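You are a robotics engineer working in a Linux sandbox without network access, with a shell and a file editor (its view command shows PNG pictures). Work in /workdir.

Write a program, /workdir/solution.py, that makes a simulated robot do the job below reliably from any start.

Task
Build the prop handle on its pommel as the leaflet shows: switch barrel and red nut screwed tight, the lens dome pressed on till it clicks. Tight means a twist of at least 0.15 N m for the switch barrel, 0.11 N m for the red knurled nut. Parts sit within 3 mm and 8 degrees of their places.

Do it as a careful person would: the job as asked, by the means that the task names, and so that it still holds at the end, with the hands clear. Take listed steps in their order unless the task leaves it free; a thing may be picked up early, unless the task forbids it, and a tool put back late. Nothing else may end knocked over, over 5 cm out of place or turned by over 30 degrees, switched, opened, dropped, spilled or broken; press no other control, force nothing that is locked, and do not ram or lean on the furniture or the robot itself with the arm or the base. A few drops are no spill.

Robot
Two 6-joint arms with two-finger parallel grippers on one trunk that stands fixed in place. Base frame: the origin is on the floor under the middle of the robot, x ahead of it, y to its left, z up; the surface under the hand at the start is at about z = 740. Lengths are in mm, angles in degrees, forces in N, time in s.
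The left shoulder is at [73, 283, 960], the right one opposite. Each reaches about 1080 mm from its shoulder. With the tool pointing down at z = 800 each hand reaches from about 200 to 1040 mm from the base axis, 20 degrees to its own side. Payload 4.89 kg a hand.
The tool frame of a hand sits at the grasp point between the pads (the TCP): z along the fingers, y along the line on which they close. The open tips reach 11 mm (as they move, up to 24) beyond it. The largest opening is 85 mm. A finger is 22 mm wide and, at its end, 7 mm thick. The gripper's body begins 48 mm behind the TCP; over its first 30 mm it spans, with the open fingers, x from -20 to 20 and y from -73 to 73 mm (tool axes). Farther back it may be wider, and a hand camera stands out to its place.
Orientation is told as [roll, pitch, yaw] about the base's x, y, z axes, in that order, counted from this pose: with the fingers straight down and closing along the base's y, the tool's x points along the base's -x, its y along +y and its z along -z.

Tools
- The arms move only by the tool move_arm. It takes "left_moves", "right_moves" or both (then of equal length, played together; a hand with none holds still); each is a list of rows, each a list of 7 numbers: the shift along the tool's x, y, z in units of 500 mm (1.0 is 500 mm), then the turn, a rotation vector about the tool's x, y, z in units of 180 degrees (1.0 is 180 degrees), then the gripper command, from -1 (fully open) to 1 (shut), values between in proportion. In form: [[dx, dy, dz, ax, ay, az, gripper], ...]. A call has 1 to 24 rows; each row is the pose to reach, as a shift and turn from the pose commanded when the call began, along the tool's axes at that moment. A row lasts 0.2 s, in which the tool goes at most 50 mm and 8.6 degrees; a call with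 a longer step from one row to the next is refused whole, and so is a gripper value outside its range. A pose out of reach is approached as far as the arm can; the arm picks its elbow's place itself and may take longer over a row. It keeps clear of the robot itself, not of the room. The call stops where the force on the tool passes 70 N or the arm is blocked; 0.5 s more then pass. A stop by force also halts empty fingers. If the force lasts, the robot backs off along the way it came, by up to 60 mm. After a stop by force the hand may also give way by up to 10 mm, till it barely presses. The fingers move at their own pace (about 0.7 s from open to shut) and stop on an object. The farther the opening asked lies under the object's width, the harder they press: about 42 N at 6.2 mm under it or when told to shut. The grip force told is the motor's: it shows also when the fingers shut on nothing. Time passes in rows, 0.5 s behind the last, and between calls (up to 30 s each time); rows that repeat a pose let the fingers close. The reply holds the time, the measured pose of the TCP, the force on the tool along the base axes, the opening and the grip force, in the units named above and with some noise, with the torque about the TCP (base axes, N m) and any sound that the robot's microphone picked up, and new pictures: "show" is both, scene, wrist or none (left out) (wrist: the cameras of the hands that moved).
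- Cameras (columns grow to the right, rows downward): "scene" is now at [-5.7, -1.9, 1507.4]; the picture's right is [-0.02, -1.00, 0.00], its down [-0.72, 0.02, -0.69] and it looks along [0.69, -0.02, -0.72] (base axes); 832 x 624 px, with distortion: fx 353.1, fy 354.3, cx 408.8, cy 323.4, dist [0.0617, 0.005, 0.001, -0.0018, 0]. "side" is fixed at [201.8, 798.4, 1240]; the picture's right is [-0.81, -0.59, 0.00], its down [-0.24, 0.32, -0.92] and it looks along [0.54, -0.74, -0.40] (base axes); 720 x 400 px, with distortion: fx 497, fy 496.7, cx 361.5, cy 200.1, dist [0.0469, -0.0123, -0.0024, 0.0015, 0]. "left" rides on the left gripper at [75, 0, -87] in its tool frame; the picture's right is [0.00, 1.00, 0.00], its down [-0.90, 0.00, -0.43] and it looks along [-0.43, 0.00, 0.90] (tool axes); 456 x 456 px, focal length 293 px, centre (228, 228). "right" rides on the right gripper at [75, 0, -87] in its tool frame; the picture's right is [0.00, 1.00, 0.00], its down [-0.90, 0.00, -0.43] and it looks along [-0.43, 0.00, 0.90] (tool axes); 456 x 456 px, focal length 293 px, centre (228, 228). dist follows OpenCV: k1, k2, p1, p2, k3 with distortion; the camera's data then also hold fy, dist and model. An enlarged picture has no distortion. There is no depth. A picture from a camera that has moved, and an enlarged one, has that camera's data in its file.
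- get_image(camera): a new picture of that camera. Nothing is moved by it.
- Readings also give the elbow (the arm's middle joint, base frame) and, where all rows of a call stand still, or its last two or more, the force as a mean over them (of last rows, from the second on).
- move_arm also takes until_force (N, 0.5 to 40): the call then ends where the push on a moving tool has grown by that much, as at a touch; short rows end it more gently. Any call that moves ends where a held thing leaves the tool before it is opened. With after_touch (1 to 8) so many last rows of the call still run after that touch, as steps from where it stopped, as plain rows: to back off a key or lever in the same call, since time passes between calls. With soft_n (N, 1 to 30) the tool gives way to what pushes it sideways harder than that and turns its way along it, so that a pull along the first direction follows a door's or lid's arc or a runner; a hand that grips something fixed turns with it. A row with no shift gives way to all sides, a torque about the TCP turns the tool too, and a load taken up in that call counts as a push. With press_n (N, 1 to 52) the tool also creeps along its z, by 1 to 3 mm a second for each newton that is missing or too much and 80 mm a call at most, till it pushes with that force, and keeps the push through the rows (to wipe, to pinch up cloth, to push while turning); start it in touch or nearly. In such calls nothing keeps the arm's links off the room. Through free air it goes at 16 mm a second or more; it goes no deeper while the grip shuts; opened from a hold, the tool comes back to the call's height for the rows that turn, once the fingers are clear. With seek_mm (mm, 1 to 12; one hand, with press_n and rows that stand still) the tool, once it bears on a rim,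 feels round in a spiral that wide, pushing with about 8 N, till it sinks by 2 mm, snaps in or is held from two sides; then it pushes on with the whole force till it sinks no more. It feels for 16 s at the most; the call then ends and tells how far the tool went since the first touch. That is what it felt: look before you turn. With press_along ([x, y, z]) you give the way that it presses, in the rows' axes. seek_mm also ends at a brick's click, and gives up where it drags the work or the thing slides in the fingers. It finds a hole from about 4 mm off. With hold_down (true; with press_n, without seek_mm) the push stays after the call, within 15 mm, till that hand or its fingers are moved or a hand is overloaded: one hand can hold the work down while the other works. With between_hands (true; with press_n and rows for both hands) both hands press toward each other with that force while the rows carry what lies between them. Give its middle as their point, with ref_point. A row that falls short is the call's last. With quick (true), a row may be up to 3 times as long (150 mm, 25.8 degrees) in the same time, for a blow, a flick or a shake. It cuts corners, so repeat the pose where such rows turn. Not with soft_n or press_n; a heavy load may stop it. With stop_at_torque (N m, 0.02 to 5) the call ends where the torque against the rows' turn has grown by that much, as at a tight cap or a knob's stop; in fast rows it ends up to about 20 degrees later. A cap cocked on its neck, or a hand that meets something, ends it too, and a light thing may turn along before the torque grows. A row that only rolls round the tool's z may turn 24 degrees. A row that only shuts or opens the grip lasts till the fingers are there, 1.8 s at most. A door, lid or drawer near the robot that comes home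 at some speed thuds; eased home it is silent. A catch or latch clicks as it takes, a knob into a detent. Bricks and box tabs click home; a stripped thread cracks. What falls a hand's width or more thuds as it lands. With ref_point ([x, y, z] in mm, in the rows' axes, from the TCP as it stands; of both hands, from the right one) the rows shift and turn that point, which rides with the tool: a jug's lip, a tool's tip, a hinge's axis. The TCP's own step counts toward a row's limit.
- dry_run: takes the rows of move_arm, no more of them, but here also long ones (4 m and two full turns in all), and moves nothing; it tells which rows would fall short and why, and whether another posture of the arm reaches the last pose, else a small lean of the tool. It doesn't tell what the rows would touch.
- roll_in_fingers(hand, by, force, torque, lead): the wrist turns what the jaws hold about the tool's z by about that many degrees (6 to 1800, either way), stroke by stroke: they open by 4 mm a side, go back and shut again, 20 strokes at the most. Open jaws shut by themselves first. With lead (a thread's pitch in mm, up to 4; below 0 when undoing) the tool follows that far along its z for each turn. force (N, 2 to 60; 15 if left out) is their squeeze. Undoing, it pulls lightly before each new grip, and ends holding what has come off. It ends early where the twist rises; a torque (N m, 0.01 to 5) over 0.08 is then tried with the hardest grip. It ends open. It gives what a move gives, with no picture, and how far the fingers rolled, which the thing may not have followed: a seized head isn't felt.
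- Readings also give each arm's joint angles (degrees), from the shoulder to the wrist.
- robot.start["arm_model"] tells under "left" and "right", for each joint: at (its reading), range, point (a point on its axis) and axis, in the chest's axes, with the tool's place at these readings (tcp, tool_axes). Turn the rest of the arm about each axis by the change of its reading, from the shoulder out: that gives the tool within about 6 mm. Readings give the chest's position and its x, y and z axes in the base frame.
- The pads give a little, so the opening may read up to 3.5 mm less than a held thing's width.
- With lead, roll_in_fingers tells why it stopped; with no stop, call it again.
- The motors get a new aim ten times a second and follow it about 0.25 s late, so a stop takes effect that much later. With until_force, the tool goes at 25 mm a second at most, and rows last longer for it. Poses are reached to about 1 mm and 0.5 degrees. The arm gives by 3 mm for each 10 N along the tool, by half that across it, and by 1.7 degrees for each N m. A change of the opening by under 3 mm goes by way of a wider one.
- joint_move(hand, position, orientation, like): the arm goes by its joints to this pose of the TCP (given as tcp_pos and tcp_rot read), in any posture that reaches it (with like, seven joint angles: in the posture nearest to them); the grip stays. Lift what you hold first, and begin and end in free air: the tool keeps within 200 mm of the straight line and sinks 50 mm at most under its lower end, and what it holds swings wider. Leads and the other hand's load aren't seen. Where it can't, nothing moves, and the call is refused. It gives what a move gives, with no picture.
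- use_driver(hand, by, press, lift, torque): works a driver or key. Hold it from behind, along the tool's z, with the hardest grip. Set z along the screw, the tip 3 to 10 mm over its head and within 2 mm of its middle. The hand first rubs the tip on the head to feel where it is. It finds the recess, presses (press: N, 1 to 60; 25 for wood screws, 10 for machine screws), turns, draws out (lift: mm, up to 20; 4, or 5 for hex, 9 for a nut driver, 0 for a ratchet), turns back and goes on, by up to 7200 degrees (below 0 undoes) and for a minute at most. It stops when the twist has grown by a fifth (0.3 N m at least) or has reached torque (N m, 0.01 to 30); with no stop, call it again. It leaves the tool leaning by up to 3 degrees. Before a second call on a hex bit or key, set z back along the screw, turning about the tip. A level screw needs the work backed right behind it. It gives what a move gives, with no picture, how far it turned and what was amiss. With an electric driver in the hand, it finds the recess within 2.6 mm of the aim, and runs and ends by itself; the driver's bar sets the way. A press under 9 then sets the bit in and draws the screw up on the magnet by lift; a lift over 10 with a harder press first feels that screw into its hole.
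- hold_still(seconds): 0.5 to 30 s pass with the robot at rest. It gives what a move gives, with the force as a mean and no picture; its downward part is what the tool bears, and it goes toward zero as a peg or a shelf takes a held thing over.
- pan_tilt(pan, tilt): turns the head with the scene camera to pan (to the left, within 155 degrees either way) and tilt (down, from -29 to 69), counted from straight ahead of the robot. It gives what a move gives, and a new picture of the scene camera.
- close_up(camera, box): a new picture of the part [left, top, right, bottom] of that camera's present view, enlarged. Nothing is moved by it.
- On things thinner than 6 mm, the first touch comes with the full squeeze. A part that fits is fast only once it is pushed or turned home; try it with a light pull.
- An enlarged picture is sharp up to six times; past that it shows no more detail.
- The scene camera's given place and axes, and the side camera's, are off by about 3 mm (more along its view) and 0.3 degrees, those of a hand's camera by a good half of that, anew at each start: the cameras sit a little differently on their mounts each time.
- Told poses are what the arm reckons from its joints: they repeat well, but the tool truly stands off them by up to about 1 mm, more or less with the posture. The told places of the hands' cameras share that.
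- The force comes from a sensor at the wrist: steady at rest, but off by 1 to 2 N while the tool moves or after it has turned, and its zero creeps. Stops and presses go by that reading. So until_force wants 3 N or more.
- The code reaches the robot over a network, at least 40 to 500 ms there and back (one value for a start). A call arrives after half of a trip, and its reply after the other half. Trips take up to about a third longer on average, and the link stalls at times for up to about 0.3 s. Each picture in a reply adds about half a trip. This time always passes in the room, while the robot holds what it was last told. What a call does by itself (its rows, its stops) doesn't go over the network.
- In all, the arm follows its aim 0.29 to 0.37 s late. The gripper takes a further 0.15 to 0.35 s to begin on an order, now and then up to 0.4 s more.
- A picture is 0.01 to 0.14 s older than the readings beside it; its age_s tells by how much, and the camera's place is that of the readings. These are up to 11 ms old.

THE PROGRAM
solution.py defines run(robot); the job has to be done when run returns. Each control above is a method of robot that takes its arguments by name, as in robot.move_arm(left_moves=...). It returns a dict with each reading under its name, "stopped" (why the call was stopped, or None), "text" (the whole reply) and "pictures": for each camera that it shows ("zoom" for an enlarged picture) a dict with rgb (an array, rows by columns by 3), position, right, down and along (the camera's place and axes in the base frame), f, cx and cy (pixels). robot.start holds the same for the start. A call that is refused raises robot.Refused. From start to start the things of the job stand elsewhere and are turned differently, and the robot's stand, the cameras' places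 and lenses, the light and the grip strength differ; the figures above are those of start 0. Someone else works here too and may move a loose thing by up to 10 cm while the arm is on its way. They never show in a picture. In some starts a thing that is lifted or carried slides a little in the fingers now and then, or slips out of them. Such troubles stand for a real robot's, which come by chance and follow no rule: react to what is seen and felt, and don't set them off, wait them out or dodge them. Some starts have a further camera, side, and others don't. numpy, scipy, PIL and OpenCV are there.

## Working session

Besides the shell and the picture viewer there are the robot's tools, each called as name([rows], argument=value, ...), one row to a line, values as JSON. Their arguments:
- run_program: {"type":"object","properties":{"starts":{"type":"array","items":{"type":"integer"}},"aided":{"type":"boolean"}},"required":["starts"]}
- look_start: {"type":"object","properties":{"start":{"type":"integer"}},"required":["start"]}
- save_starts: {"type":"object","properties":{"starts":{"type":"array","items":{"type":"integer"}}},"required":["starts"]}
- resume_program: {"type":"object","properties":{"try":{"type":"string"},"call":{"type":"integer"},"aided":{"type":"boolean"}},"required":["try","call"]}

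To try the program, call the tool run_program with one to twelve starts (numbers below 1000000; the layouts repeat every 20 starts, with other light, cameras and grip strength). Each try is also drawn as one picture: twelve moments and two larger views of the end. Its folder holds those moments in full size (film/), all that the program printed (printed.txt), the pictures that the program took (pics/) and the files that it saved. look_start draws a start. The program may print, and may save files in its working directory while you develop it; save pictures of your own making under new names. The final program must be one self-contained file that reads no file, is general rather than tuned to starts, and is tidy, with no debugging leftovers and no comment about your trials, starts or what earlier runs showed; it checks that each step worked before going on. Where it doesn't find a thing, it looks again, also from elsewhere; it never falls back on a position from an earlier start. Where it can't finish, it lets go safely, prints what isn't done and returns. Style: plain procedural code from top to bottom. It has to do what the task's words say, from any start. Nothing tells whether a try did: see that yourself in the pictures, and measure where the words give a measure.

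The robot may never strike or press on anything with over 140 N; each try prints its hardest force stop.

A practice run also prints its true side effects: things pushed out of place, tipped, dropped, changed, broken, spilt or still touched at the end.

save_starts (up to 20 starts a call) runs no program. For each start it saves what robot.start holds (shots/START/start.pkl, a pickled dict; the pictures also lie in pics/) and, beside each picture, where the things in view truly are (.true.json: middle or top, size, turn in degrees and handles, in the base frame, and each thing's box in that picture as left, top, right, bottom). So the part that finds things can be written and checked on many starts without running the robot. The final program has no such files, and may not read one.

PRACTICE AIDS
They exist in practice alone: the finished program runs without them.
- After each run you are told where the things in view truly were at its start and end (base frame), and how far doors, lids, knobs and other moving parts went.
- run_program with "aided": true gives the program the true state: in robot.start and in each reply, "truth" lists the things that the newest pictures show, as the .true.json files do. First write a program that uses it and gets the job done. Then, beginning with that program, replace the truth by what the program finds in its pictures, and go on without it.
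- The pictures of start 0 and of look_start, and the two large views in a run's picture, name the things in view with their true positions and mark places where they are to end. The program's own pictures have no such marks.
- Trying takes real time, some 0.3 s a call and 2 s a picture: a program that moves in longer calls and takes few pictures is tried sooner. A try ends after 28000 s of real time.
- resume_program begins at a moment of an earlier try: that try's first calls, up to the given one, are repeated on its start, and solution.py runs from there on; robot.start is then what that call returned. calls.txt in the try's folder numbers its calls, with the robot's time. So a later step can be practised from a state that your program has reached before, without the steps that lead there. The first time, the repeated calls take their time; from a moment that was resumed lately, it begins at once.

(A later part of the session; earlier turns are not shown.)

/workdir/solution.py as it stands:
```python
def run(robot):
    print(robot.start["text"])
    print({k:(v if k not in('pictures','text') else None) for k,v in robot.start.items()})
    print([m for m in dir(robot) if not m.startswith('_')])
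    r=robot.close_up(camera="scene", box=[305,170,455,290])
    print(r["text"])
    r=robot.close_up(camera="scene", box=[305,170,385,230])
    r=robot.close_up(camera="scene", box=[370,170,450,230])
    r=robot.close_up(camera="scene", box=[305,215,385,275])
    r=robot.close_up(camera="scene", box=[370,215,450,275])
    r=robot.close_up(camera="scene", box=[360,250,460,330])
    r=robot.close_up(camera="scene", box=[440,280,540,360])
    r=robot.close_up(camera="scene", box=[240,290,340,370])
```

View /tmp/m.png

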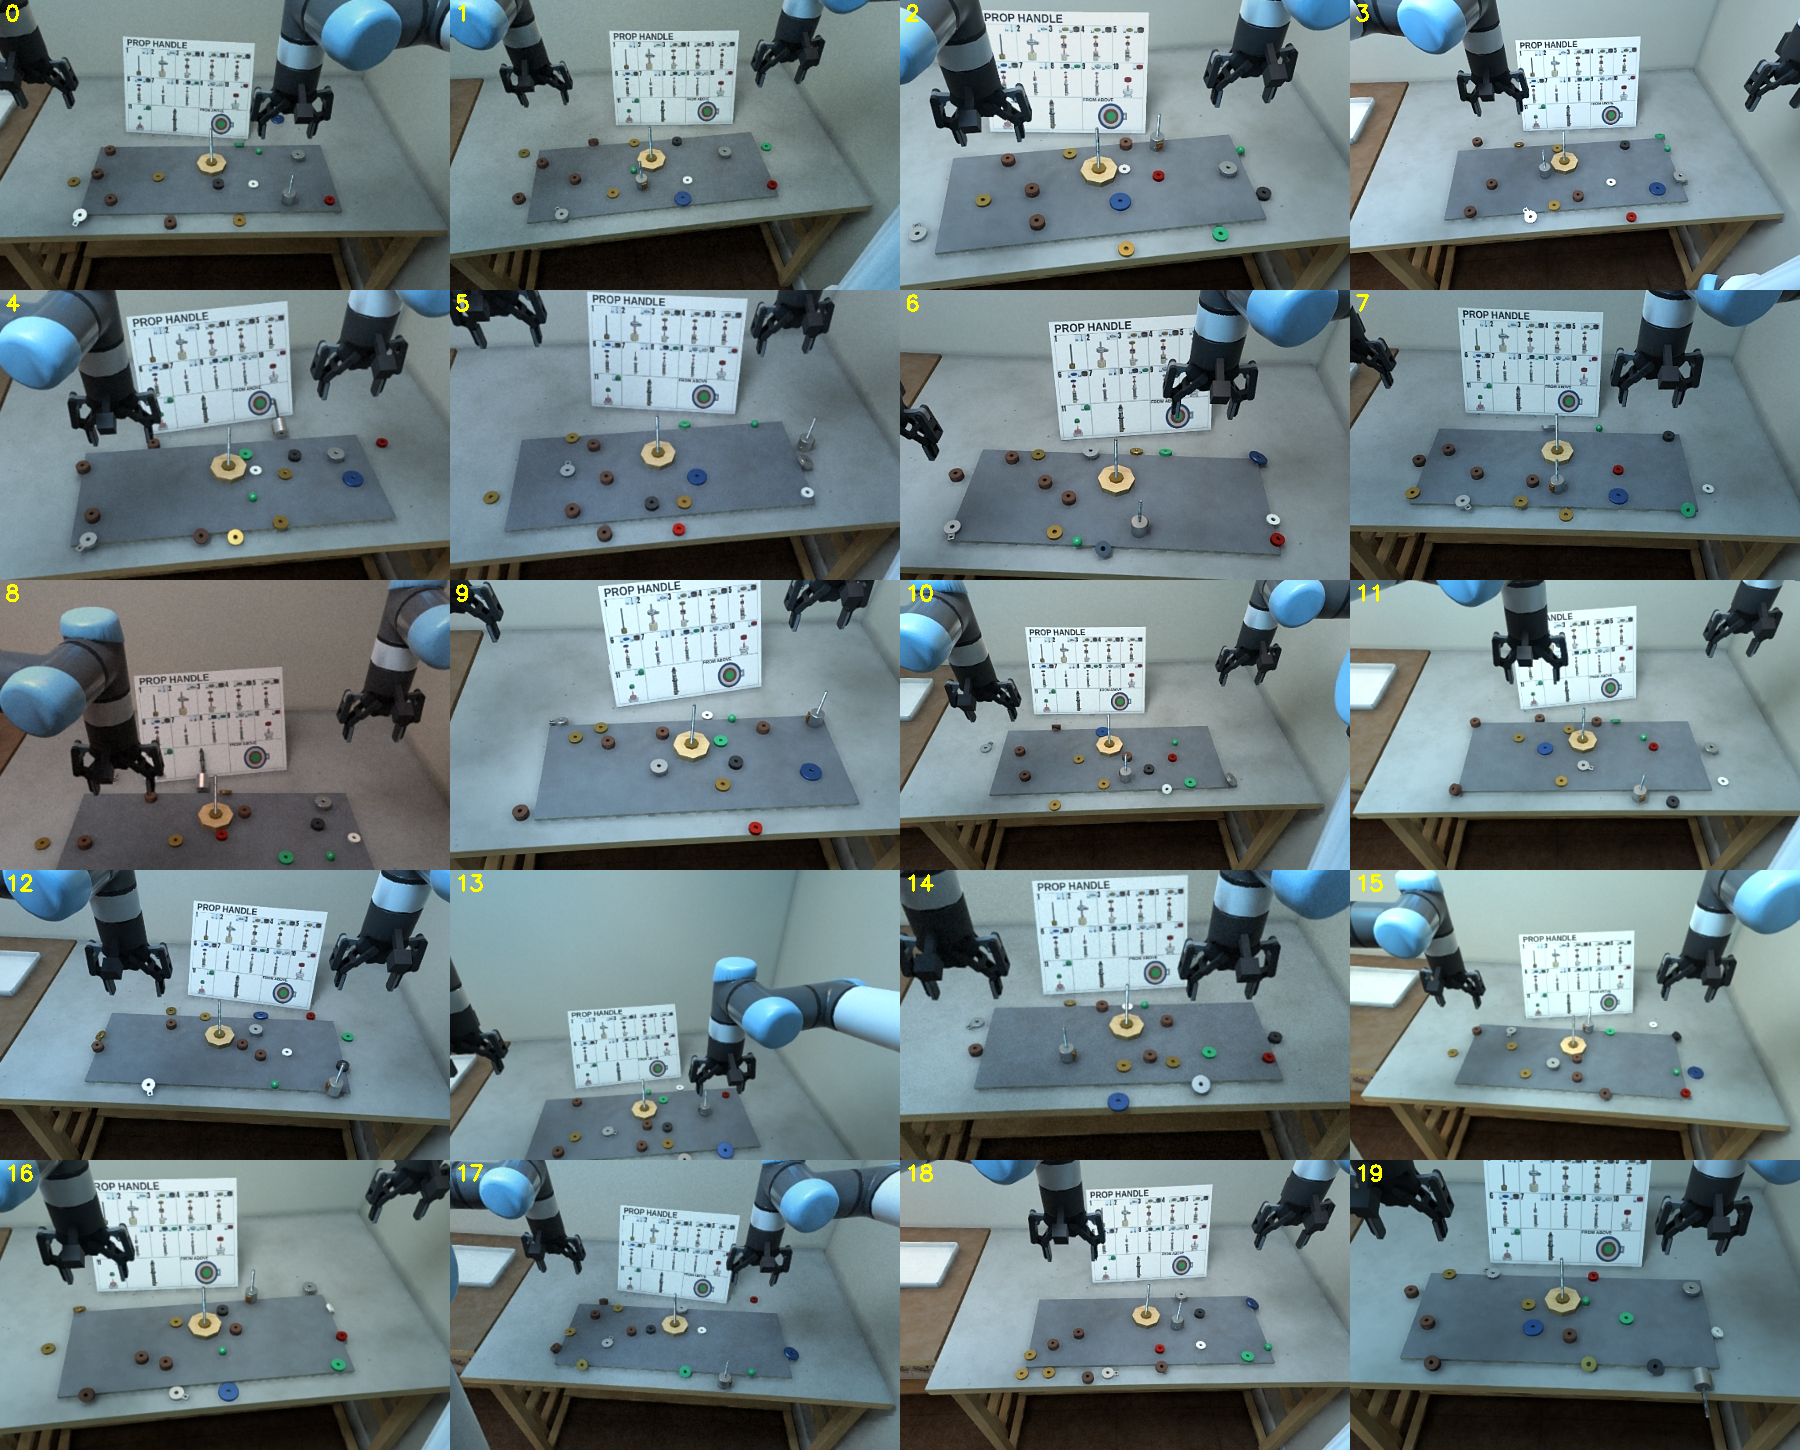

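```bash
mkdir -p /workdir/dev && cd /workdir && cat > dev/lib0.py <<'EOF'
import numpy as np, cv2, time, pickle
from scipy.spatial.transform import Rotation
DOWN = np.diag([-1.0, 1.0, -1.0])
def rot(v): return Rotation.from_rotvec(np.radians(np.array(v,float))).as_matrix()
def rpy(r,p,y): return Rotation.from_euler('xyz',[r,p,y],degrees=True).as_matrix()@DOWN
S={}
def pose(hand,r=None):
    r=r or S['r']
    return np.array(r[hand+'_tcp_pos']), rpy(*r[hand+'_tcp_rot'])
def gcmd(gap): return float(np.clip(1-2*gap/85,-1,1))
def brief(hand,tag=''):
    r=S['r']
    extra=[l for l in r['text'].split('\n') if not l.startswith(('t:','left_','right_','chest','head'))]
    print(tag,hand,'t',r['t'],r[hand+'_tcp_pos'],r[hand+'_tcp_rot'],'F',r[hand+'_contact_force'],'T',r[hand+'_ft_torque'],'gap',r[hand+'_finger_gap'],r[hand+'_gripper_force'],'stop',r['stopped'],extra)
def move(robot,hand,p=None,R=None,gap=None,step=45,turn=8,hold=0,**kw):
    if gap is not None: S[hand+'gap']=gap
    g=gcmd(S.get(hand+'gap',85))
    while True:
        p0,R0=pose(hand)
        pp=p0 if p is None else np.array(p,float); RR=R0 if R is None else R
        d=R0.T@(pp-p0); w=np.degrees(Rotation.from_matrix(R0.T@RR).as_rotvec())
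        n=max(1,int(np.ceil(max(np.linalg.norm(d)/step,np.linalg.norm(w)/turn))))
        rows=[[*map(float,d*i/n/500),*map(float,w*i/n/180),g] for i in range(1,min(n,24)+1)]
        rows=(rows+[rows[-1]]*hold)[:24]
        S['r']=robot.move_arm(**{hand+'_moves':rows},**kw)
        if n<=24 or S['r']['stopped']: return S['r']
def project(c,P):
    d=np.asarray(P,float)-np.array(c['position'])
    z=d@np.array(c['along']); x=d@np.array(c['right'])/z; y=d@np.array(c['down'])/z
    if c.get('dist') is not None:
        k1,k2,p1,p2,k3=c['dist']; r2=x*x+y*y; s=1+k1*r2+k2*r2**2+k3*r2**3
        x,y=x*s+2*p1*x*y+p2*(r2+2*x*x), y*s+p1*(r2+2*y*y)+2*p2*x*y
    return np.stack([c['cx']+c['f']*x,c['cy']+c.get('fy',c['f'])*y],-1)
def handcam(robot,hand):
    c=robot.start['pictures'][hand] if robot.start.get('pictures') and hand in robot.start['pictures'] else None
    p,R=pose(hand)
    return dict(position=p+R@[75,0,-87],right=R@[0,1,0],down=R@[-.9026,0,-.4305],along=R@[-.4305,0,.9026],f=c['f'] if c else 293,cx=228,cy=228)
def zoom(robot,hand,P,half):
    c=handcam(robot,hand); u=project(c,P); h=half*c['f']/((np.array(P)-c['position'])@c['along'])
    r=robot.close_up(camera=hand,box=[float(x) for x in (u[0]-h,u[1]-h,u[0]+h,u[1]+h)])
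    return r
EOF
cat > dev/e1.py <<'EOF'
def run(robot):
    S['r']=robot.start
    t0=time.time()
    import os; print(os.getcwd(), os.cpu_count())
    # barrel from the side
    move(robot,'right',[600,-217,900],rpy(0,-30,0)); brief('right'); print(S['r']['text'],time.time()-t0)
    r=robot.get_image(camera='right'); print(r.keys(), r['text'],time.time()-t0)
    r=zoom(robot,'right',[642,-217,806],70); print(r.keys(), r['text'],{k:v for k,v in r['pictures']['zoom'].items() if k!='rgb'},r['pictures']['zoom']['rgb'].shape,time.time()-t0)
    move(robot,'right',[560,-217,850],rpy(0,-40,0)); brief('right')
    zoom(robot,'right',[642,-217,806],70)
    move(robot,'right',[560,-217,950],rpy(0,0,0)); brief('right')
    for P in ([706,-124,755],[707,-21,758],[823,-274,760],[849,-155,759],[639,-332,757]):
        move(robot,'right',[P[0],P[1],950],rpy(0,0,0))
        move(robot,'right',[P[0]-10,P[1],805],rpy(0,0,0)); brief('right')
        zoom(robot,'right',P,30)
        move(robot,'right',[P[0],P[1],950],rpy(0,0,0))
    move(robot,'right',[780,0,950],rpy(0,0,0)); brief('right')
    r=robot.get_image(camera='right')
    move(robot,'right',[720,0,950],rpy(0,0,0)); brief('right')
    r=robot.get_image(camera='right')
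    move(robot,'right',[720,-50,950],rpy(0,0,0)); brief('right')
    r=robot.get_image(camera='right')
    print(time.time()-t0)
EOF
cat dev/lib0.py dev/e1.py > solution.py
cat > /tmp/c.py <<'EOF'
import pickle,sys
sys.path.insert(0,'dev')
from lib0 import *
for s in range(20):
    st=pickle.load(open(f'shots/{s}/start.pkl','rb'))
    o=[]
    for h in('left','right'):
        p,R=pose(h,st); c=st['pictures'][h]
        o+=[np.round(R.T@(np.array(c['position'])-p),1),np.round(R.T@c['along'],3),c['f'],c['cx'],c['rgb'].shape[0]]
    c=st['pictures']['scene']
    print(s,*o,c['position'],c['f'],c['rgb'].shape)
EOF
python3 /tmp/c.py
```

```text
0 [ 74.3  -0.2 -87.6] [-0.431  0.001  0.902] 293.4 228.0 456 [ 74.8  -0.7 -87.7] [-0.431  0.001  0.902] 293.4 228.0 456 [  -5.7   -1.9 1507.4] 353.1 (624, 832, 3)
1 [ 75.8  -0.4 -87.5] [-0.43  -0.002  0.903] 293.4 228.0 456 [ 75.5   0.3 -87.8] [-0.43  -0.002  0.903] 293.4 228.0 456 [ -10.8  -10.1 1500.6] 316.4 (624, 832, 3)
2 [ 74.    0.1 -87.7] [-0.43  -0.     0.903] 293.4 228.0 456 [ 74.4  -0.8 -88. ] [-0.43  -0.     0.903] 293.4 228.0 456 [  -8.5  -10.1 1503.9] 416.0 (624, 832, 3)
3 [ 75.2   0.7 -87.4] [-0.431  0.001  0.902] 293.4 228.0 456 [ 74.4   0.4 -87.7] [-0.43   0.001  0.903] 293.4 228.0 456 [  -9.5   -6.8 1501.9] 305.7 (624, 832, 3)
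4 [ 74.9  -0.9 -87.5] [-0.432 -0.001  0.902] 293.4 228.0 456 [ 75.5  -0.5 -87.9] [-0.43  -0.     0.903] 293.4 228.0 456 [  -6.6   -8.1 1505.3] 414.8 (624, 832, 3)
5 [ 74.3   0.8 -87.4] [-0.43  -0.     0.903] 293.4 228.0 456 [ 74.3  -0.4 -87.9] [-0.43   0.     0.903] 293.4 228.0 456 [ -11.    -8.3 1499.8] 378.3 (624, 832, 3)
6 [ 75.    0.5 -87.4] [-0.429  0.     0.903] 293.4 228.0 456 [ 74.5   0.4 -87.5] [-0.43   0.001  0.903] 293.4 228.0 456 [  -7.4    4.1 1504.7] 398.4 (624, 832, 3)
7 [ 75.3   0.7 -87.5] [-0.43  -0.     0.903] 293.4 228.0 456 [ 74.9   0.9 -88.2] [-0.431 -0.001  0.902] 293.4 228.0 456 [  -7.3    1.6 1504.8] 371.7 (624, 832, 3)
8 [ 74.5   0.6 -87.5] [-0.429 -0.     0.903] 293.4 228.0 456 [ 74.4  -0.2 -87.6] [-0.43  -0.     0.903] 293.4 228.0 456 [-1.0000e-01 -3.0000e-01  1.5184e+03] 407.8 (624, 832, 3)
9 [ 75.6   0.4 -87.3] [-0.43  -0.002  0.903] 293.4 228.0 456 [ 75.3   0.9 -87.5] [-0.431 -0.002  0.902] 293.4 228.0 456 [  -9.9   -4.9 1501. ] 396.5 (624, 832, 3)
10 [ 74.4   0.1 -87.5] [-0.432  0.001  0.902] 293.4 228.0 456 [ 74.4   0.  -87.7] [-0.431  0.001  0.902] 293.4 228.0 456 [  -7.3   -2.7 1504.8] 309.2 (624, 832, 3)
11 [ 74.5  -1.  -87.4] [-0.429 -0.001  0.904] 293.4 228.0 456 [ 75.4  -0.8 -88. ] [-0.427 -0.002  0.904] 293.4 228.0 456 [-9.5000e+00 -8.0000e-01  1.5014e+03] 318.5 (624, 832, 3)
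12 [ 76.1   0.3 -87.7] [-0.432 -0.002  0.902] 293.4 228.0 456 [ 75.1   1.  -88. ] [-0.431 -0.002  0.902] 293.4 228.0 456 [  -6.9    4.3 1505.5] 342.8 (624, 832, 3)
13 [ 75.7   0.4 -87.7] [-0.431 -0.     0.902] 293.4 228.0 456 [ 74.9   0.7 -87.8] [-0.43  -0.     0.903] 293.4 228.0 456 [   2.    -8.8 1525. ] 301.8 (624, 832, 3)
14 [ 75.7   0.  -87.5] [-0.431 -0.     0.903] 293.4 228.0 456 [ 75.5   0.8 -87.8] [-0.431 -0.     0.902] 293.4 228.0 456 [  -6.3   -3.2 1506.4] 413.4 (624, 832, 3)
15 [ 74.7  -0.5 -87.4] [-0.43   0.     0.903] 293.4 228.0 456 [ 75.2  -0.9 -87.9] [-0.43  -0.     0.903] 293.4 228.0 456 [  -5.8    6.3 1507.5] 303.3 (624, 832, 3)
16 [ 74.6   0.8 -87.6] [-0.432 -0.001  0.902] 293.4 228.0 456 [ 74.6  -0.2 -87.8] [-0.432  0.001  0.902] 293.4 228.0 456 [  -9.2   -8.6 1502.5] 375.5 (624, 832, 3)
17 [ 76.    0.  -87.3] [-0.43   0.001  0.903] 293.4 228.0 456 [ 75.5   0.5 -88. ] [-0.43   0.002  0.903] 293.4 228.0 456 [  -7.6    6.  1504.7] 309.2 (624, 832, 3)
18 [ 75.   -1.1 -87.5] [-0.43  -0.001  0.903] 293.4 228.0 456 [ 75.8  -0.3 -87.9] [-0.429 -0.     0.903] 293.4 228.0 456 [ -10.2   -1.8 1500.4] 311.5 (624, 832, 3)
19 [ 75.    0.6 -87.5] [-0.43   0.002  0.903] 293.4 228.0 456 [ 74.3   0.2 -87.6] [-0.43   0.001  0.903] 293.4 228.0 456 [ -11.     3.1 1499.4] 399.4 (624, 832, 3)
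```

run_program(starts=[0], aided=true)

```text
start 0: the program ran to its end; ended at 38 s after 32 calls; force stops 0; side effects: none; picture: runs/003_start0/film.png
truly, at the start (base frame, mm): belt collar middle [596.0, 353.0, 752.0], turned 157.0 degrees; leather grip ring middle [753.0, 337.0, 760.0], turned -173.0 degrees; brass spacer middle [737.0, 406.0, 744.0], turned -115.0 degrees; leather grip ring middle [650.0, 279.0, 760.0], turned -19.0 degrees; brass spacer middle [581.0, -76.0, 744.0], turned 135.0 degrees; leather grip ring middle [858.0, 320.0, 760.0], turned -61.0 degrees; brass spacer middle [742.0, 158.0, 755.0], turned -19.0 degrees; leather grip ring middle [574.0, 110.0, 749.0], turned 132.0 degrees; blue guard middle [1041.0, -242.0, 744.0], turned 141.0 degrees; green light ring middle [892.0, -94.0, 754.0], turned -80.0 degrees; finned neck middle [707.0, -21.0, 758.0], turned 75.0 degrees; white ring middle [706.0, -124.0, 755.0], turned -89.0 degrees; flared emitter middle [823.0, -274.0, 760.0], turned -107.0 degrees; switch barrel middle [642.0, -217.0, 806.0], turned 34.0 degrees; red knurled nut middle [639.0, -332.0, 757.0], turned 45.0 degrees; green lens dome middle [849.0, -155.0, 759.0], turned -7.0 degrees
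truly, at the end (base frame, mm): belt collar middle [596.0, 353.0, 752.0], turned 157.0 degrees; leather grip ring middle [753.0, 337.0, 760.0], turned -173.0 degrees; brass spacer middle [737.0, 406.0, 744.0], turned -115.0 degrees; leather grip ring middle [650.0, 279.0, 760.0], turned -19.0 degrees; brass spacer middle [581.0, -76.0, 744.0], turned 135.0 degrees; leather grip ring middle [858.0, 320.0, 760.0], turned -61.0 degrees; brass spacer middle [742.0, 158.0, 755.0], turned -19.0 degrees; leather grip ring middle [574.0, 110.0, 749.0], turned 132.0 degrees; blue guard middle [1041.0, -242.0, 744.0], turned 141.0 degrees; green light ring middle [892.0, -94.0, 754.0], turned -80.0 degrees; finned neck middle [707.0, -21.0, 758.0], turned 75.0 degrees; white ring middle [706.0, -124.0, 755.0], turned -89.0 degrees; flared emitter middle [823.0, -274.0, 760.0], turned -107.0 degrees; switch barrel middle [642.0, -217.0, 806.0], turned 34.0 degrees; red knurled nut middle [639.0, -332.0, 757.0], turned 45.0 degrees; green lens dome middle [849.0, -155.0, 759.0], turned -7.0 degrees
-0.1, -0.0, 960.0]
chest axes: [[1.0, 0.0, 0.0], [0.0, 1.0, 0.0], [0.0, 0.0, 1.0]]
head pan, tilt: [-1.3, 46.2] 1.5437767505645752
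dict_keys(['stopped', 'text', 'taken', 'truth', 'pictures']) taken 2.308865785598755
dict_keys(['stopped', 'text', '2.22 times; it has an f, cx and cy of its own', 'truth', 'pictures']) 2.22 times; it has an f, cx and cy of its own {'position': array([ 491.2, -217.6,  939. ]), 'right': array([-0.002,  1.   , -0.001]), 'down': array([0.5676, 0.0019, 0.8232]), 'along': array([ 0.8232,  0.0011, -0.5676]), 'f': 650.8, 'cx': 228.9, 'cy': 303.2, 'age_s': 0.045} (456, 456, 3) 3.055194854736328
 right t 3.1 [561.6, -217.1, 849.8] [0.2, -40.3, -0.1] F [4.2, -1.1, -1.3] T [0.08, 0.33, 0.1] gap 85.2 0.1 stop None ["right joints allow a turn about the tool's z of: [160.0, -180.0]"]
 right t 5.2 [559.3, -216.7, 950.2] [0.1, -0.1, 0.0] F [0.9, 0.5, -0.7] T [-0.06, 0.12, 0.0] gap 85.2 0.1 stop None ["right joints allow a turn about the tool's z of: [160.0, -180.0]"]
 right t 8.2 [695.8, -124.1, 805.8] [-0.1, 0.0, 0.0] F [0.2, 0.6, -0.5] T [-0.09, 0.02, 0.02] gap 85.2 0.1 stop None ["right joints allow a turn about the tool's z of: [160.0, -190.0]"]
 right t 12.6 [698.2, -21.4, 806.0] [0.3, -0.2, 0.0] F [0.4, 0.2, -0.7] T [-0.02, 0.06, 0.02] gap 85.2 0.0 stop None ["right joints allow a turn about the tool's z of: [150.0, -190.0]"]
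 right t 17.9 [813.0, -273.6, 805.5] [-0.2, -0.1, 0.0] F [0.6, 0.9, -0.4] T [-0.12, 0.07, 0.01] gap 85.2 0.0 stop None ["right joints allow a turn about the tool's z of: [170.0, -170.0]"]
 right t 22.4 [839.3, -154.7, 804.7] [-0.2, -0.2, -0.1] F [1.1, 0.2, -0.7] T [-0.01, 0.16, 0.01] gap 85.2 0.1 stop None ["right joints allow a turn about the tool's z of: [160.0, -180.0]"]
 right t 29.3 [628.4, -332.4, 804.4] [0.0, 0.1, 0.0] F [0.3, 0.9, -0.1] T [-0.13, 0.05, 0.01] gap 85.2 0.0 stop None ["right joints allow a turn about the tool's z of: [180.0, -170.0]"]
 right t 34.4 [779.3, -0.4, 949.9] [0.0, 0.1, 0.0] F [0.9, 0.7, -0.8] T [-0.12, 0.12, 0.01] gap 85.2 0.1 stop None ["right joints allow a turn about the tool's z of: [150.0, -190.0]"]
 right t 36.5 [720.1, 1.4, 949.8] [-0.1, -0.3, 0.0] F [0.9, -0.1, -1.0] T [0.01, 0.12, 0.0] gap 85.2 0.1 stop None ["right joints allow a turn about the tool's z of: [150.0, -190.0]"]
 right t 37.7 [719.7, -50.7, 950.0] [0.1, 0.2, 0.0] F [0.1, 0.5, 0.2] T [-0.08, 0.04, 0.01] gap 85.2 0.1 stop None ["right joints allow a turn about the tool's z of: [150.0, -190.0]"]
45.21278619766235
```

```bash
cd /workdir; head -c 1500 runs/003_start0/printed.txt; ls runs/003_start0/pics; cat > dev/mont.py <<'EOF'
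import sys,cv2,numpy as np,os
def mont(ims,out,cols=4,size=None):
    h=max(i.shape[0] for i in ims); w=max(i.shape[1] for i in ims)
    if size: 
        ims=[cv2.resize(i,None,fx=size/max(i.shape[:2]),fy=size/max(i.shape[:2]),interpolation=cv2.INTER_AREA) for i in ims]
        h=max(i.shape[0] for i in ims); w=max(i.shape[1] for i in ims)
    rows=(len(ims)+cols-1)//cols
    M=np.zeros((rows*h,cols*w,3),np.uint8)
    for k,i in enumerate(ims): M[k//cols*h:k//cols*h+i.shape[0],k%cols*w:k%cols*w+i.shape[1]]=i
    cv2.imwrite(out,M)
if __name__=='__main__':
    ims=[]
    for f in sys.argv[3:]:
        i=cv2.imread(f); cv2.putText(i,os.path.basename(f)[:-4],(4,18),0,0.6,(0,255,255),1); ims.append(i)
    mont(ims,'/tmp/m.png',int(sys.argv[1]),int(sys.argv[2]))
EOF
python3 dev/mont.py 4 0 $(ls runs/003_start0/pics/*.png | grep -v 000_)
```

```text
/workdir/runs/003_start0 2
 right t 1.8 [599.2, -216.7, 900.5] [-0.1, -29.8, 0.2] F [3.0, -0.6, -1.3] T [0.04, 0.28, 0.04] gap 85.2 0.0 stop None ["right joints allow a turn about the tool's z of: [160.0, -180.0]"]
t: 1.8
left_tcp_pos: [639.2, 338.9, 1081.4]
left_tcp_rot: [0.0, -0.1, 0.0]
left_contact_force: [-0.4, -0.3, -0.3]
left_ft_torque: [0.04, -0.07, 0.0]
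left_finger_gap: 85.2
left_gripper_force: 0.0
left_joint angles: [-5.3, 11.0, 0.0, 86.9, 98.0, 90.0, -5.2]
left_elbow: [140.9, 419.9, 1377.0]
right_tcp_pos: [599.2, -216.7, 900.5]
right_tcp_rot: [-0.1, -29.8, 0.2]
right_contact_force: [3.0, -0.6, -1.3]
right_ft_torque: [0.04, 0.28, 0.04]
right_finger_gap: 85.2
right_gripper_force: 0.0
right_joint angles: [9.1, 15.8, 0.0, 125.9, 171.3, 94.5, 7.8]
right_elbow: [173.0, -394.8, 1368.9]
right joints allow a turn about the tool's z of: [160.0, -180.0]
chest position: [-0.1, -0.0, 960.0]
chest axes: [[1.0, 0.0, 0.0], [0.0, 1.0, 0.0], [0.0, 0.0, 1.0]]
head pan, tilt: [-1.3, 46.2] 1.5437767505645752
dict_keys(['stopped', 'text', 'taken', 'truth', 'pictures']) taken 2.308865785598755
dict_keys(['stopped', 'text', '2.22 times; it has an f, cx and cy of its own', 'truth', 'pictures']) 2.22 times; it has an f, cx and cy of its own {'position': array([ 491.2, -217.6,  939. ]), 'right': array([-0.002,  1.   , -0.001]), 'down': array([0.5676, 0.0019, 0.8232]), 'along': array([ 0.8232,  0.0011, -0.5676]), 'f': 650.8, 'cx': 228.9, 'cy': 303.2, 'age_s': 0.045} (456, 456, 3) 3.05519485473000_left.json
000_left.png
000_right.json
000_right.png
000_scene.json
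000_scene.png
000_side.json
000_side.png
002_right.json
002_right.png
003_zoom.json
003_zoom.png
005_zoom.json
005_zoom.png
010_zoom.json
010_zoom.png
015_zoom.json
015_zoom.png
020_zoom.json
020_zoom.png
025_zoom.json
025_zoom.png
030_zoom.json
030_zoom.png
034_right.json
034_right.png
036_right.json
036_right.png
038_right.json
038_right.png
```

View /tmp/m.png

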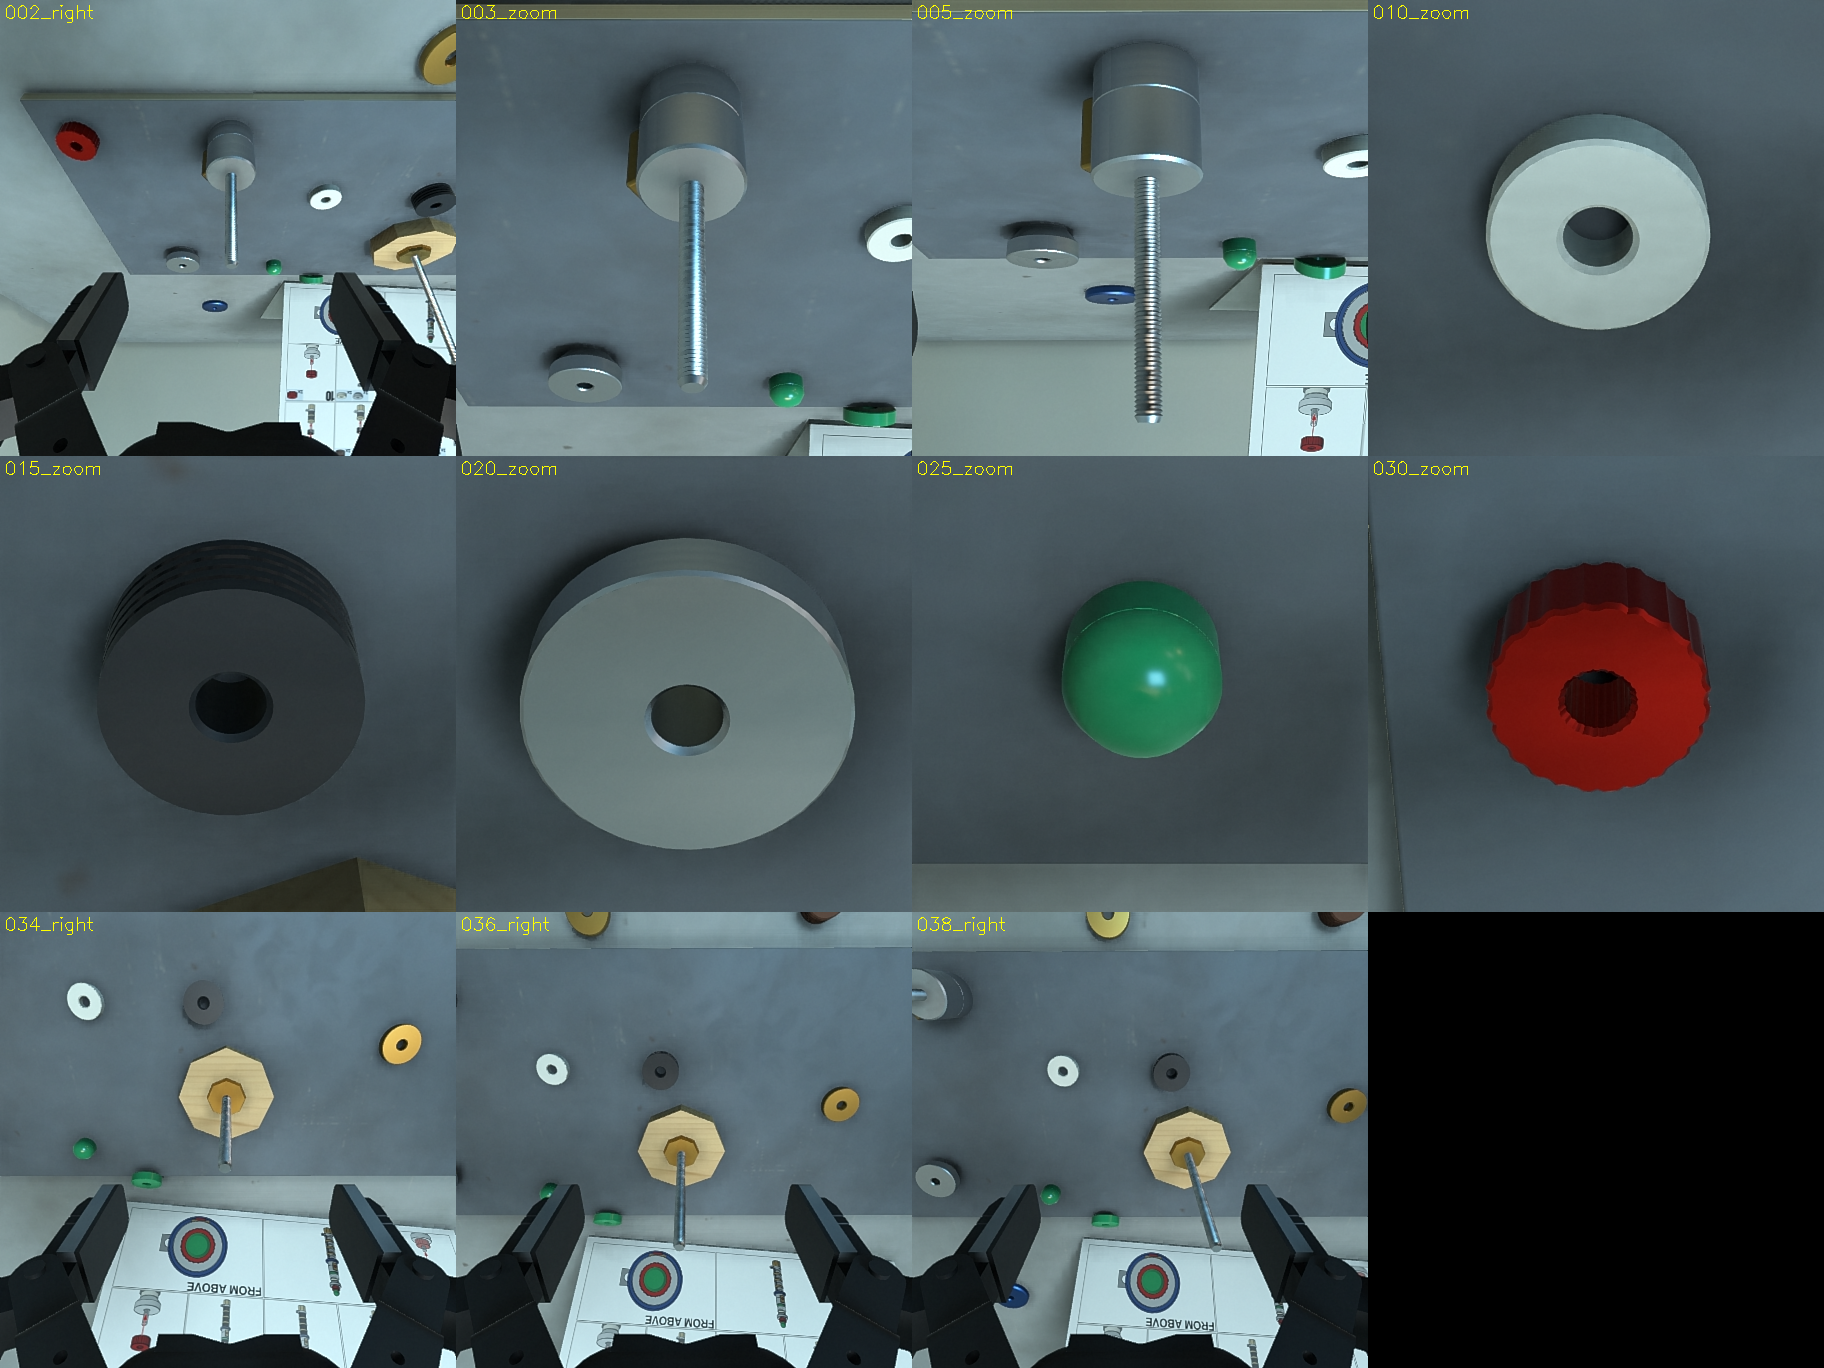

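```bash
cd /workdir && cat > dev/util.py <<'EOF'
import json,cv2,numpy as np,sys,glob,pickle,os
sys.path.insert(0,'/workdir/dev')
from mont import mont
def load(f):
    c=json.load(open(f[:-4]+'.json')); c={k:(np.array(v) if isinstance(v,list) else v) for k,v in c.items()}
    c['rgb']=cv2.imread(f)[:,:,::-1].copy(); return c
def ray(c,u):
    d=c['along']+c['right']*(u[0]-c['cx'])/c['f']+c['down']*(u[1]-c['cy'])/c.get('fy',c['f']); return d/np.linalg.norm(d)
def tri(obs):
    A=np.zeros((3,3));b=np.zeros(3)
    for c,u in obs:
        d=ray(c,u);M=np.eye(3)-np.outer(d,d);A+=M;b+=M@c['position']
    return np.linalg.solve(A,b)
def onz(c,u,z):
    d=ray(c,u); return c['position']+d*(z-c['position'][2])/d[2]
def truth(s):
    d={}
    for f in sorted(glob.glob(f'/workdir/shots/{s%20}/pics/*.true.json')):
        for t in json.load(open(f))['things']: d[(t['name'],tuple(t['centre']))]=t
    return list(d.values())
EOF
cat > /tmp/d.py <<'EOF'
import sys; sys.path.insert(0,'/workdir/dev')
from util import *
np.set_printoptions(precision=1,suppress=True)
P='runs/003_start0/pics/'
a,b,c=[load(P+f'0{n}_right.png') for n in(34,36,38)]
print('tip',tri([(a,(225,1164-912)),(b,(680-456,1246-912)),(c,(1216-912,1247-912))]))
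print('foot',tri([(a,(226,1097-912)),(b,(681-456,1152-912)),(c,(1187-912,1154-912))]))
print('holder L',tri([(a,(179,1097-912)),(b,(638-456,1151-912)),(c,(1144-912,1153-912))]))
print('holder R',tri([(a,(274,1097-912)),(b,(725-456,1151-912)),(c,(1231-912,1153-912))]))
print('leaflet corner',tri([(a,(157,1202-912)),(b,(590-456,1237-912)),(c,(1083-912,1238-912))]))
s=load('runs/002_start0/pics/000_scene.png')
for u in [(160,378),(637,371),(570,222),(240,222)]: print(u,onz(s,u,740))
for u in [(560,475),(590,530)]: print(u,onz(s,u,0))
z=load(P+'005_zoom.png')
def onx(c,u,x):
    d=ray(c,u); return c['position']+d*(x-c['position'][0])/d[0]
print(onx(z,(236,418),642),onx(z,(180,175),642),onx(z,(291,175),642),onx(z,(236,86),624),onx(z,(236,42),624))
EOF
python3 /tmp/d.py
cat > dev/e2.py <<'EOF'
def run(robot):
    S['r']=robot.start
    t0=time.time()
    rows={}
    for h,y in(('left',300),('right',-300)):
        p,R=pose(h); d=R.T@(np.array([520,y,1200])-p)
        rows[h+'_moves']=[[*map(float,d*i/8/500),0,0,0,-1] for i in range(1,9)]
    robot.move_arm(**rows)
    c=robot.start['pictures']['scene']
    for P in [(520,420),(520,0),(520,-420),(900,480),(900,0),(900,-480)]:
        u=project(c,[*P,750]); 
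        d=np.array([*P,750])-c['position']; k=c['f']/(d@c['along'])/(1.65 if P[0]<600 else 1.4)
        r=robot.close_up(camera='scene',box=[float(x) for x in (u[0]-416*k,u[1]-312*k,u[0]+416*k,u[1]+312*k)])
        print(r['text'])
    print(t0%1000,time.time()-t0)
EOF
cat dev/lib0.py dev/e2.py > solution.py
```

```text
tip [786.   -2.4 898.5]
foot [786.6  -2.6 772. ]
holder L [787.2 -47.  768.8]
holder R [787.2  43.  769.2]
leaflet corner [ 930.6 -113.6  740.7]
(160, 378) [548.2 638.2 740. ]
(637, 371) [ 541.2 -623.8  740. ]
(570, 222) [1297.  -702.2  740. ]
(240, 222) [1329.1  668.2  740. ]
(560, 475) [ 547.9 -649.2    0. ]
(590, 530) [ 342.4 -697.6    0. ]
[ 642.  -215.7  860.6] [ 642.  -232.9  788.8] [ 642.  -197.6  788.9] [ 624.  -215.1  766.7] [ 624.  -215.   750.7]
```

run_program(starts=[0,4,8,19], aided=true)

```text
start 0: the program ran to its end; ended at 3 s after 7 calls; force stops 0; side effects: none; picture: runs/004_start0/film.png
truly, at the start (base frame, mm): belt collar middle [596.0, 353.0, 752.0], turned 157.0 degrees; leather grip ring middle [753.0, 337.0, 760.0], turned -173.0 degrees; brass spacer middle [737.0, 406.0, 744.0], turned -115.0 degrees; leather grip ring middle [650.0, 279.0, 760.0], turned -19.0 degrees; brass spacer middle [581.0, -76.0, 744.0], turned 135.0 degrees; leather grip ring middle [858.0, 320.0, 760.0], turned -61.0 degrees; brass spacer middle [742.0, 158.0, 755.0], turned -19.0 degrees; leather grip ring middle [574.0, 110.0, 749.0], turned 132.0 degrees; blue guard middle [1041.0, -242.0, 744.0], turned 141.0 degrees; green light ring middle [892.0, -94.0, 754.0], turned -80.0 degrees; finned neck middle [707.0, -21.0, 758.0], turned 75.0 degrees; white ring middle [706.0, -124.0, 755.0], turned -89.0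 degrees; flared emitter middle [823.0, -274.0, 760.0], turned -107.0 degrees; switch barrel middle [642.0, -217.0, 806.0], turned 34.0 degrees; red knurled nut middle [639.0, -332.0, 757.0], turned 45.0 degrees; green lens dome middle [849.0, -155.0, 759.0], turned -7.0 degrees
truly, at the end (base frame, mm): belt collar middle [596.0, 353.0, 752.0], turned 157.0 degrees; leather grip ring middle [753.0, 337.0, 760.0], turned -173.0 degrees; brass spacer middle [737.0, 406.0, 744.0], turned -115.0 degrees; leather grip ring middle [650.0, 279.0, 760.0], turned -19.0 degrees; brass spacer middle [581.0, -76.0, 744.0], turned 135.0 degrees; leather grip ring middle [858.0, 320.0, 760.0], turned -61.0 degrees; brass spacer middle [742.0, 158.0, 755.0], turned -19.0 degrees; leather grip ring middle [574.0, 110.0, 749.0], turned 132.0 degrees; blue guard middle [1041.0, -242.0, 744.0], turned 141.0 degrees; green light ring middle [892.0, -94.0, 754.0], turned -80.0 degrees; finned neck middle [707.0, -21.0, 758.0], turned 75.0 degrees; white ring middle [706.0, -124.0, 755.0], turned -89.0 degrees; flared emitter middle [823.0, -274.0, 760.0], turned -107.0 degrees; switch barrel middle [642.0, -217.0, 806.0], turned 34.0 degrees; red knurled nut middle [639.0, -332.0, 757.0], turned 45.0 degrees; green lens dome middle [849.0, -155.0, 759.0], turned -7.0 degrees
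4.31 times; it has an f, cx and cy of its own
4.27 times; it has an f, cx and cy of its own
4.36 times; it has an f, cx and cy of its own
4.69 times; it has an f, cx and cy of its own
4.67 times; it has an f, cx and cy of its own
4.74 times; it has an f, cx and cy of its own
632.7479636669159 11.686041831970215

start 4: the program ran to its end; ended at 4 s after 7 calls; force stops 0; side effects: none; picture: runs/004_start4/film.png
truly, at the start (base frame, mm): belt collar middle [508.0, 223.0, 756.0], turned 141.0 degrees; leather grip ring middle [575.0, 217.0, 760.0], turned 35.0 degrees; brass spacer middle [517.0, -199.0, 755.0], turned 79.0 degrees; leather grip ring middle [805.0, 84.0, 749.0], turned -29.0 degrees; brass spacer middle [660.0, -240.0, 755.0], turned 18.0 degrees; leather grip ring middle [498.0, -20.0, 756.0], turned 120.0 degrees; brass spacer middle [492.0, -95.0, 749.0], turned 77.0 degrees; leather grip ring middle [728.0, 255.0, 760.0], turned -17.0 degrees; blue guard middle [628.0, -400.0, 755.0], turned 160.0 degrees; green light ring middle [736.0, -152.0, 755.0], turned -97.0 degrees; finned neck middle [717.0, -276.0, 758.0], turned -158.0 degrees; white ring middle [677.0, -169.0, 755.0], turned 116.0 degrees; flared emitter middle [706.0, -379.0, 760.0], turned -153.0 degrees; switch barrel middle [859.0, -258.0, 772.0], turned 115.0 degrees; red knurled nut middle [752.0, -521.0, 746.0], turned 103.0 degrees; green lens dome middle [593.0, -149.0, 759.0], turned -142.0 degrees
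truly, at the end (base frame, mm): belt collar middle [508.0, 223.0, 756.0], turned 141.0 degrees; leather grip ring middle [575.0, 217.0, 760.0], turned 35.0 degrees; brass spacer middle [517.0, -199.0, 755.0], turned 79.0 degrees; leather grip ring middle [805.0, 84.0, 749.0], turned -29.0 degrees; brass spacer middle [660.0, -240.0, 755.0], turned 18.0 degrees; leather grip ring middle [498.0, -20.0, 756.0], turned 120.0 degrees; brass spacer middle [492.0, -95.0, 749.0], turned 77.0 degrees; leather grip ring middle [728.0, 255.0, 760.0], turned -17.0 degrees; blue guard middle [628.0, -400.0, 755.0], turned 160.0 degrees; green light ring middle [736.0, -152.0, 755.0], turned -97.0 degrees; finned neck middle [717.0, -276.0, 758.0], turned -158.0 degrees; white ring middle [677.0, -169.0, 755.0], turned 116.0 degrees; flared emitter middle [706.0, -379.0, 760.0], turned -153.0 degrees; switch barrel middle [859.0, -258.0, 772.0], turned 115.0 degrees; red knurled nut middle [752.0, -521.0, 746.0], turned 103.0 degrees; green lens dome middle [593.0, -149.0, 759.0], turned -142.0 degrees
3.59 times; it has an f, cx and cy of its own
3.64 times; it has an f, cx and cy of its own
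3.79 times; it has an f, cx and cy of its own
3.89 times; it has an f, cx and cy of its own
3.96 times; it has an f, cx and cy of its own
4.11 times; it has an f, cx and cy of its own
636.0159871578217 11.911400079727173

start 8: the program ran to its end; ended at 5 s after 7 calls; force stops 0; side effects: none; picture: runs/004_start8/film.png
truly, at the start (base frame, mm): belt collar middle [920.0, 298.0, 745.0], turned -148.0 degrees; leather grip ring middle [813.0, 173.0, 760.0], turned -4.0 degrees; brass spacer middle [841.0, -30.0, 754.0], turned 63.0 degrees; leather grip ring middle [539.0, 250.0, 749.0], turned 132.0 degrees; brass spacer middle [669.0, 415.0, 744.0], turned -116.0 degrees; leather grip ring middle [656.0, 309.0, 760.0], turned -166.0 degrees; brass spacer middle [663.0, 95.0, 755.0], turned 134.0 degrees; leather grip ring middle [755.0, -77.0, 760.0], turned -80.0 degrees; blue guard middle [538.0, -138.0, 750.0], turned 39.0 degrees; green light ring middle [610.0, -165.0, 755.0], turned 154.0 degrees; finned neck middle [713.0, -259.0, 758.0], turned 101.0 degrees; white ring middle [670.0, -339.0, 755.0], turned -9.0 degrees; flared emitter middle [786.0, -287.0, 760.0], turned -78.0 degrees; switch barrel middle [899.0, 34.0, 782.0], turned 70.0 degrees; red knurled nut middle [678.0, -17.0, 757.0], turned -104.0 degrees; green lens dome middle [614.0, -269.0, 759.0], turned -155.0 degrees
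truly, at the end (base frame, mm): belt collar middle [920.0, 298.0, 745.0], turned -148.0 degrees; leather grip ring middle [813.0, 173.0, 760.0], turned -4.0 degrees; brass spacer middle [841.0, -30.0, 754.0], turned 63.0 degrees; leather grip ring middle [539.0, 250.0, 749.0], turned 132.0 degrees; brass spacer middle [669.0, 415.0, 744.0], turned -116.0 degrees; leather grip ring middle [656.0, 309.0, 760.0], turned -166.0 degrees; brass spacer middle [663.0, 95.0, 755.0], turned 134.0 degrees; leather grip ring middle [755.0, -77.0, 760.0], turned -80.0 degrees; blue guard middle [538.0, -138.0, 750.0], turned 39.0 degrees; green light ring middle [610.0, -165.0, 755.0], turned 154.0 degrees; finned neck middle [713.0, -259.0, 758.0], turned 101.0 degrees; white ring middle [670.0, -339.0, 755.0], turned -9.0 degrees; flared emitter middle [786.0, -287.0, 760.0], turned -78.0 degrees; switch barrel middle [899.0, 34.0, 782.0], turned 70.0 degrees; red knurled nut middle [678.0, -17.0, 757.0], turned -104.0 degrees; green lens dome middle [614.0, -269.0, 759.0], turned -155.0 degrees
3.67 times; it has an f, cx and cy of its own
3.61 times; it has an f, cx and cy of its own
3.68 times; it has an f, cx and cy of its own
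4.11 times; it has an f, cx and cy of its own
4.08 times; it has an f, cx and cy of its own
4.12 times; it has an f, cx and cy of its own
629.3026690483093 12.997166872024536

start 19: the program ran to its end; ended at 3 s after 7 calls; force stops 0; side effects: none; picture: runs/004_start19/film.png
truly, at the start (base frame, mm): belt collar middle [789.0, 244.0, 756.0], turned 55.0 degrees; leather grip ring middle [492.0, 329.0, 754.0], turned 123.0 degrees; brass spacer middle [504.0, -20.0, 753.0], turned 73.0 degrees; leather grip ring middle [578.0, 26.0, 760.0], turned -90.0 degrees; brass spacer middle [780.0, 355.0, 755.0], turned -177.0 degrees; leather grip ring middle [716.0, 440.0, 749.0], turned 119.0 degrees; brass spacer middle [678.0, 134.0, 755.0], turned -117.0 degrees; leather grip ring middle [606.0, 368.0, 760.0], turned -110.0 degrees; blue guard middle [604.0, 115.0, 755.0], turned -142.0 degrees; green light ring middle [640.0, -110.0, 755.0], turned -131.0 degrees; finned neck middle [502.0, -167.0, 756.0], turned -61.0 degrees; white ring middle [610.0, -325.0, 750.0], turned 31.0 degrees; flared emitter middle [740.0, -278.0, 760.0], turned -38.0 degrees; switch barrel middle [436.0, -264.0, 757.0], turned -91.0 degrees; red knurled nut middle [784.0, -29.0, 757.0], turned 93.0 degrees; green lens dome middle [693.0, -11.0, 759.0], turned -39.0 degrees
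truly, at the end (base frame, mm): belt collar middle [789.0, 244.0, 756.0], turned 55.0 degrees; leather grip ring middle [492.0, 329.0, 754.0], turned 123.0 degrees; brass spacer middle [504.0, -20.0, 753.0], turned 73.0 degrees; leather grip ring middle [578.0, 26.0, 760.0], turned -90.0 degrees; brass spacer middle [780.0, 355.0, 755.0], turned -177.0 degrees; leather grip ring middle [716.0, 440.0, 749.0], turned 119.0 degrees; brass spacer middle [678.0, 134.0, 755.0], turned -117.0 degrees; leather grip ring middle [606.0, 368.0, 760.0], turned -110.0 degrees; blue guard middle [604.0, 115.0, 755.0], turned -142.0 degrees; green light ring middle [640.0, -110.0, 755.0], turned -131.0 degrees; finned neck middle [502.0, -167.0, 756.0], turned -61.0 degrees; white ring middle [610.0, -325.0, 750.0], turned 31.0 degrees; flared emitter middle [740.0, -278.0, 760.0], turned -38.0 degrees; switch barrel middle [436.0, -264.0, 757.0], turned -91.0 degrees; red knurled nut middle [784.0, -29.0, 757.0], turned 93.0 degrees; green lens dome middle [693.0, -11.0, 759.0], turned -39.0 degrees
3.89 times; it has an f, cx and cy of its own
3.81 times; it has an f, cx and cy of its own
3.80 times; it has an f, cx and cy of its own
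4.16 times; it has an f, cx and cy of its own
4.05 times; it has an f, cx and cy of its own
4.07 times; it has an f, cx and cy of its own
631.1315715312958 11.118934392929077
```

```bash
cd /workdir; ls runs/004_start4/pics | grep png; python3 dev/mont.py 2 0 runs/004_start4/pics/007_zoom.png runs/004_start8/pics/006_zoom.png runs/004_start19/pics/004_zoom.png runs/004_start0/pics/002_zoom.png
```

```text
000_left.png
000_right.png
000_scene.png
000_side.png
002_zoom.png
003_zoom.png
004_zoom.png
005_zoom.png
006_zoom.png
007_zoom.png
```

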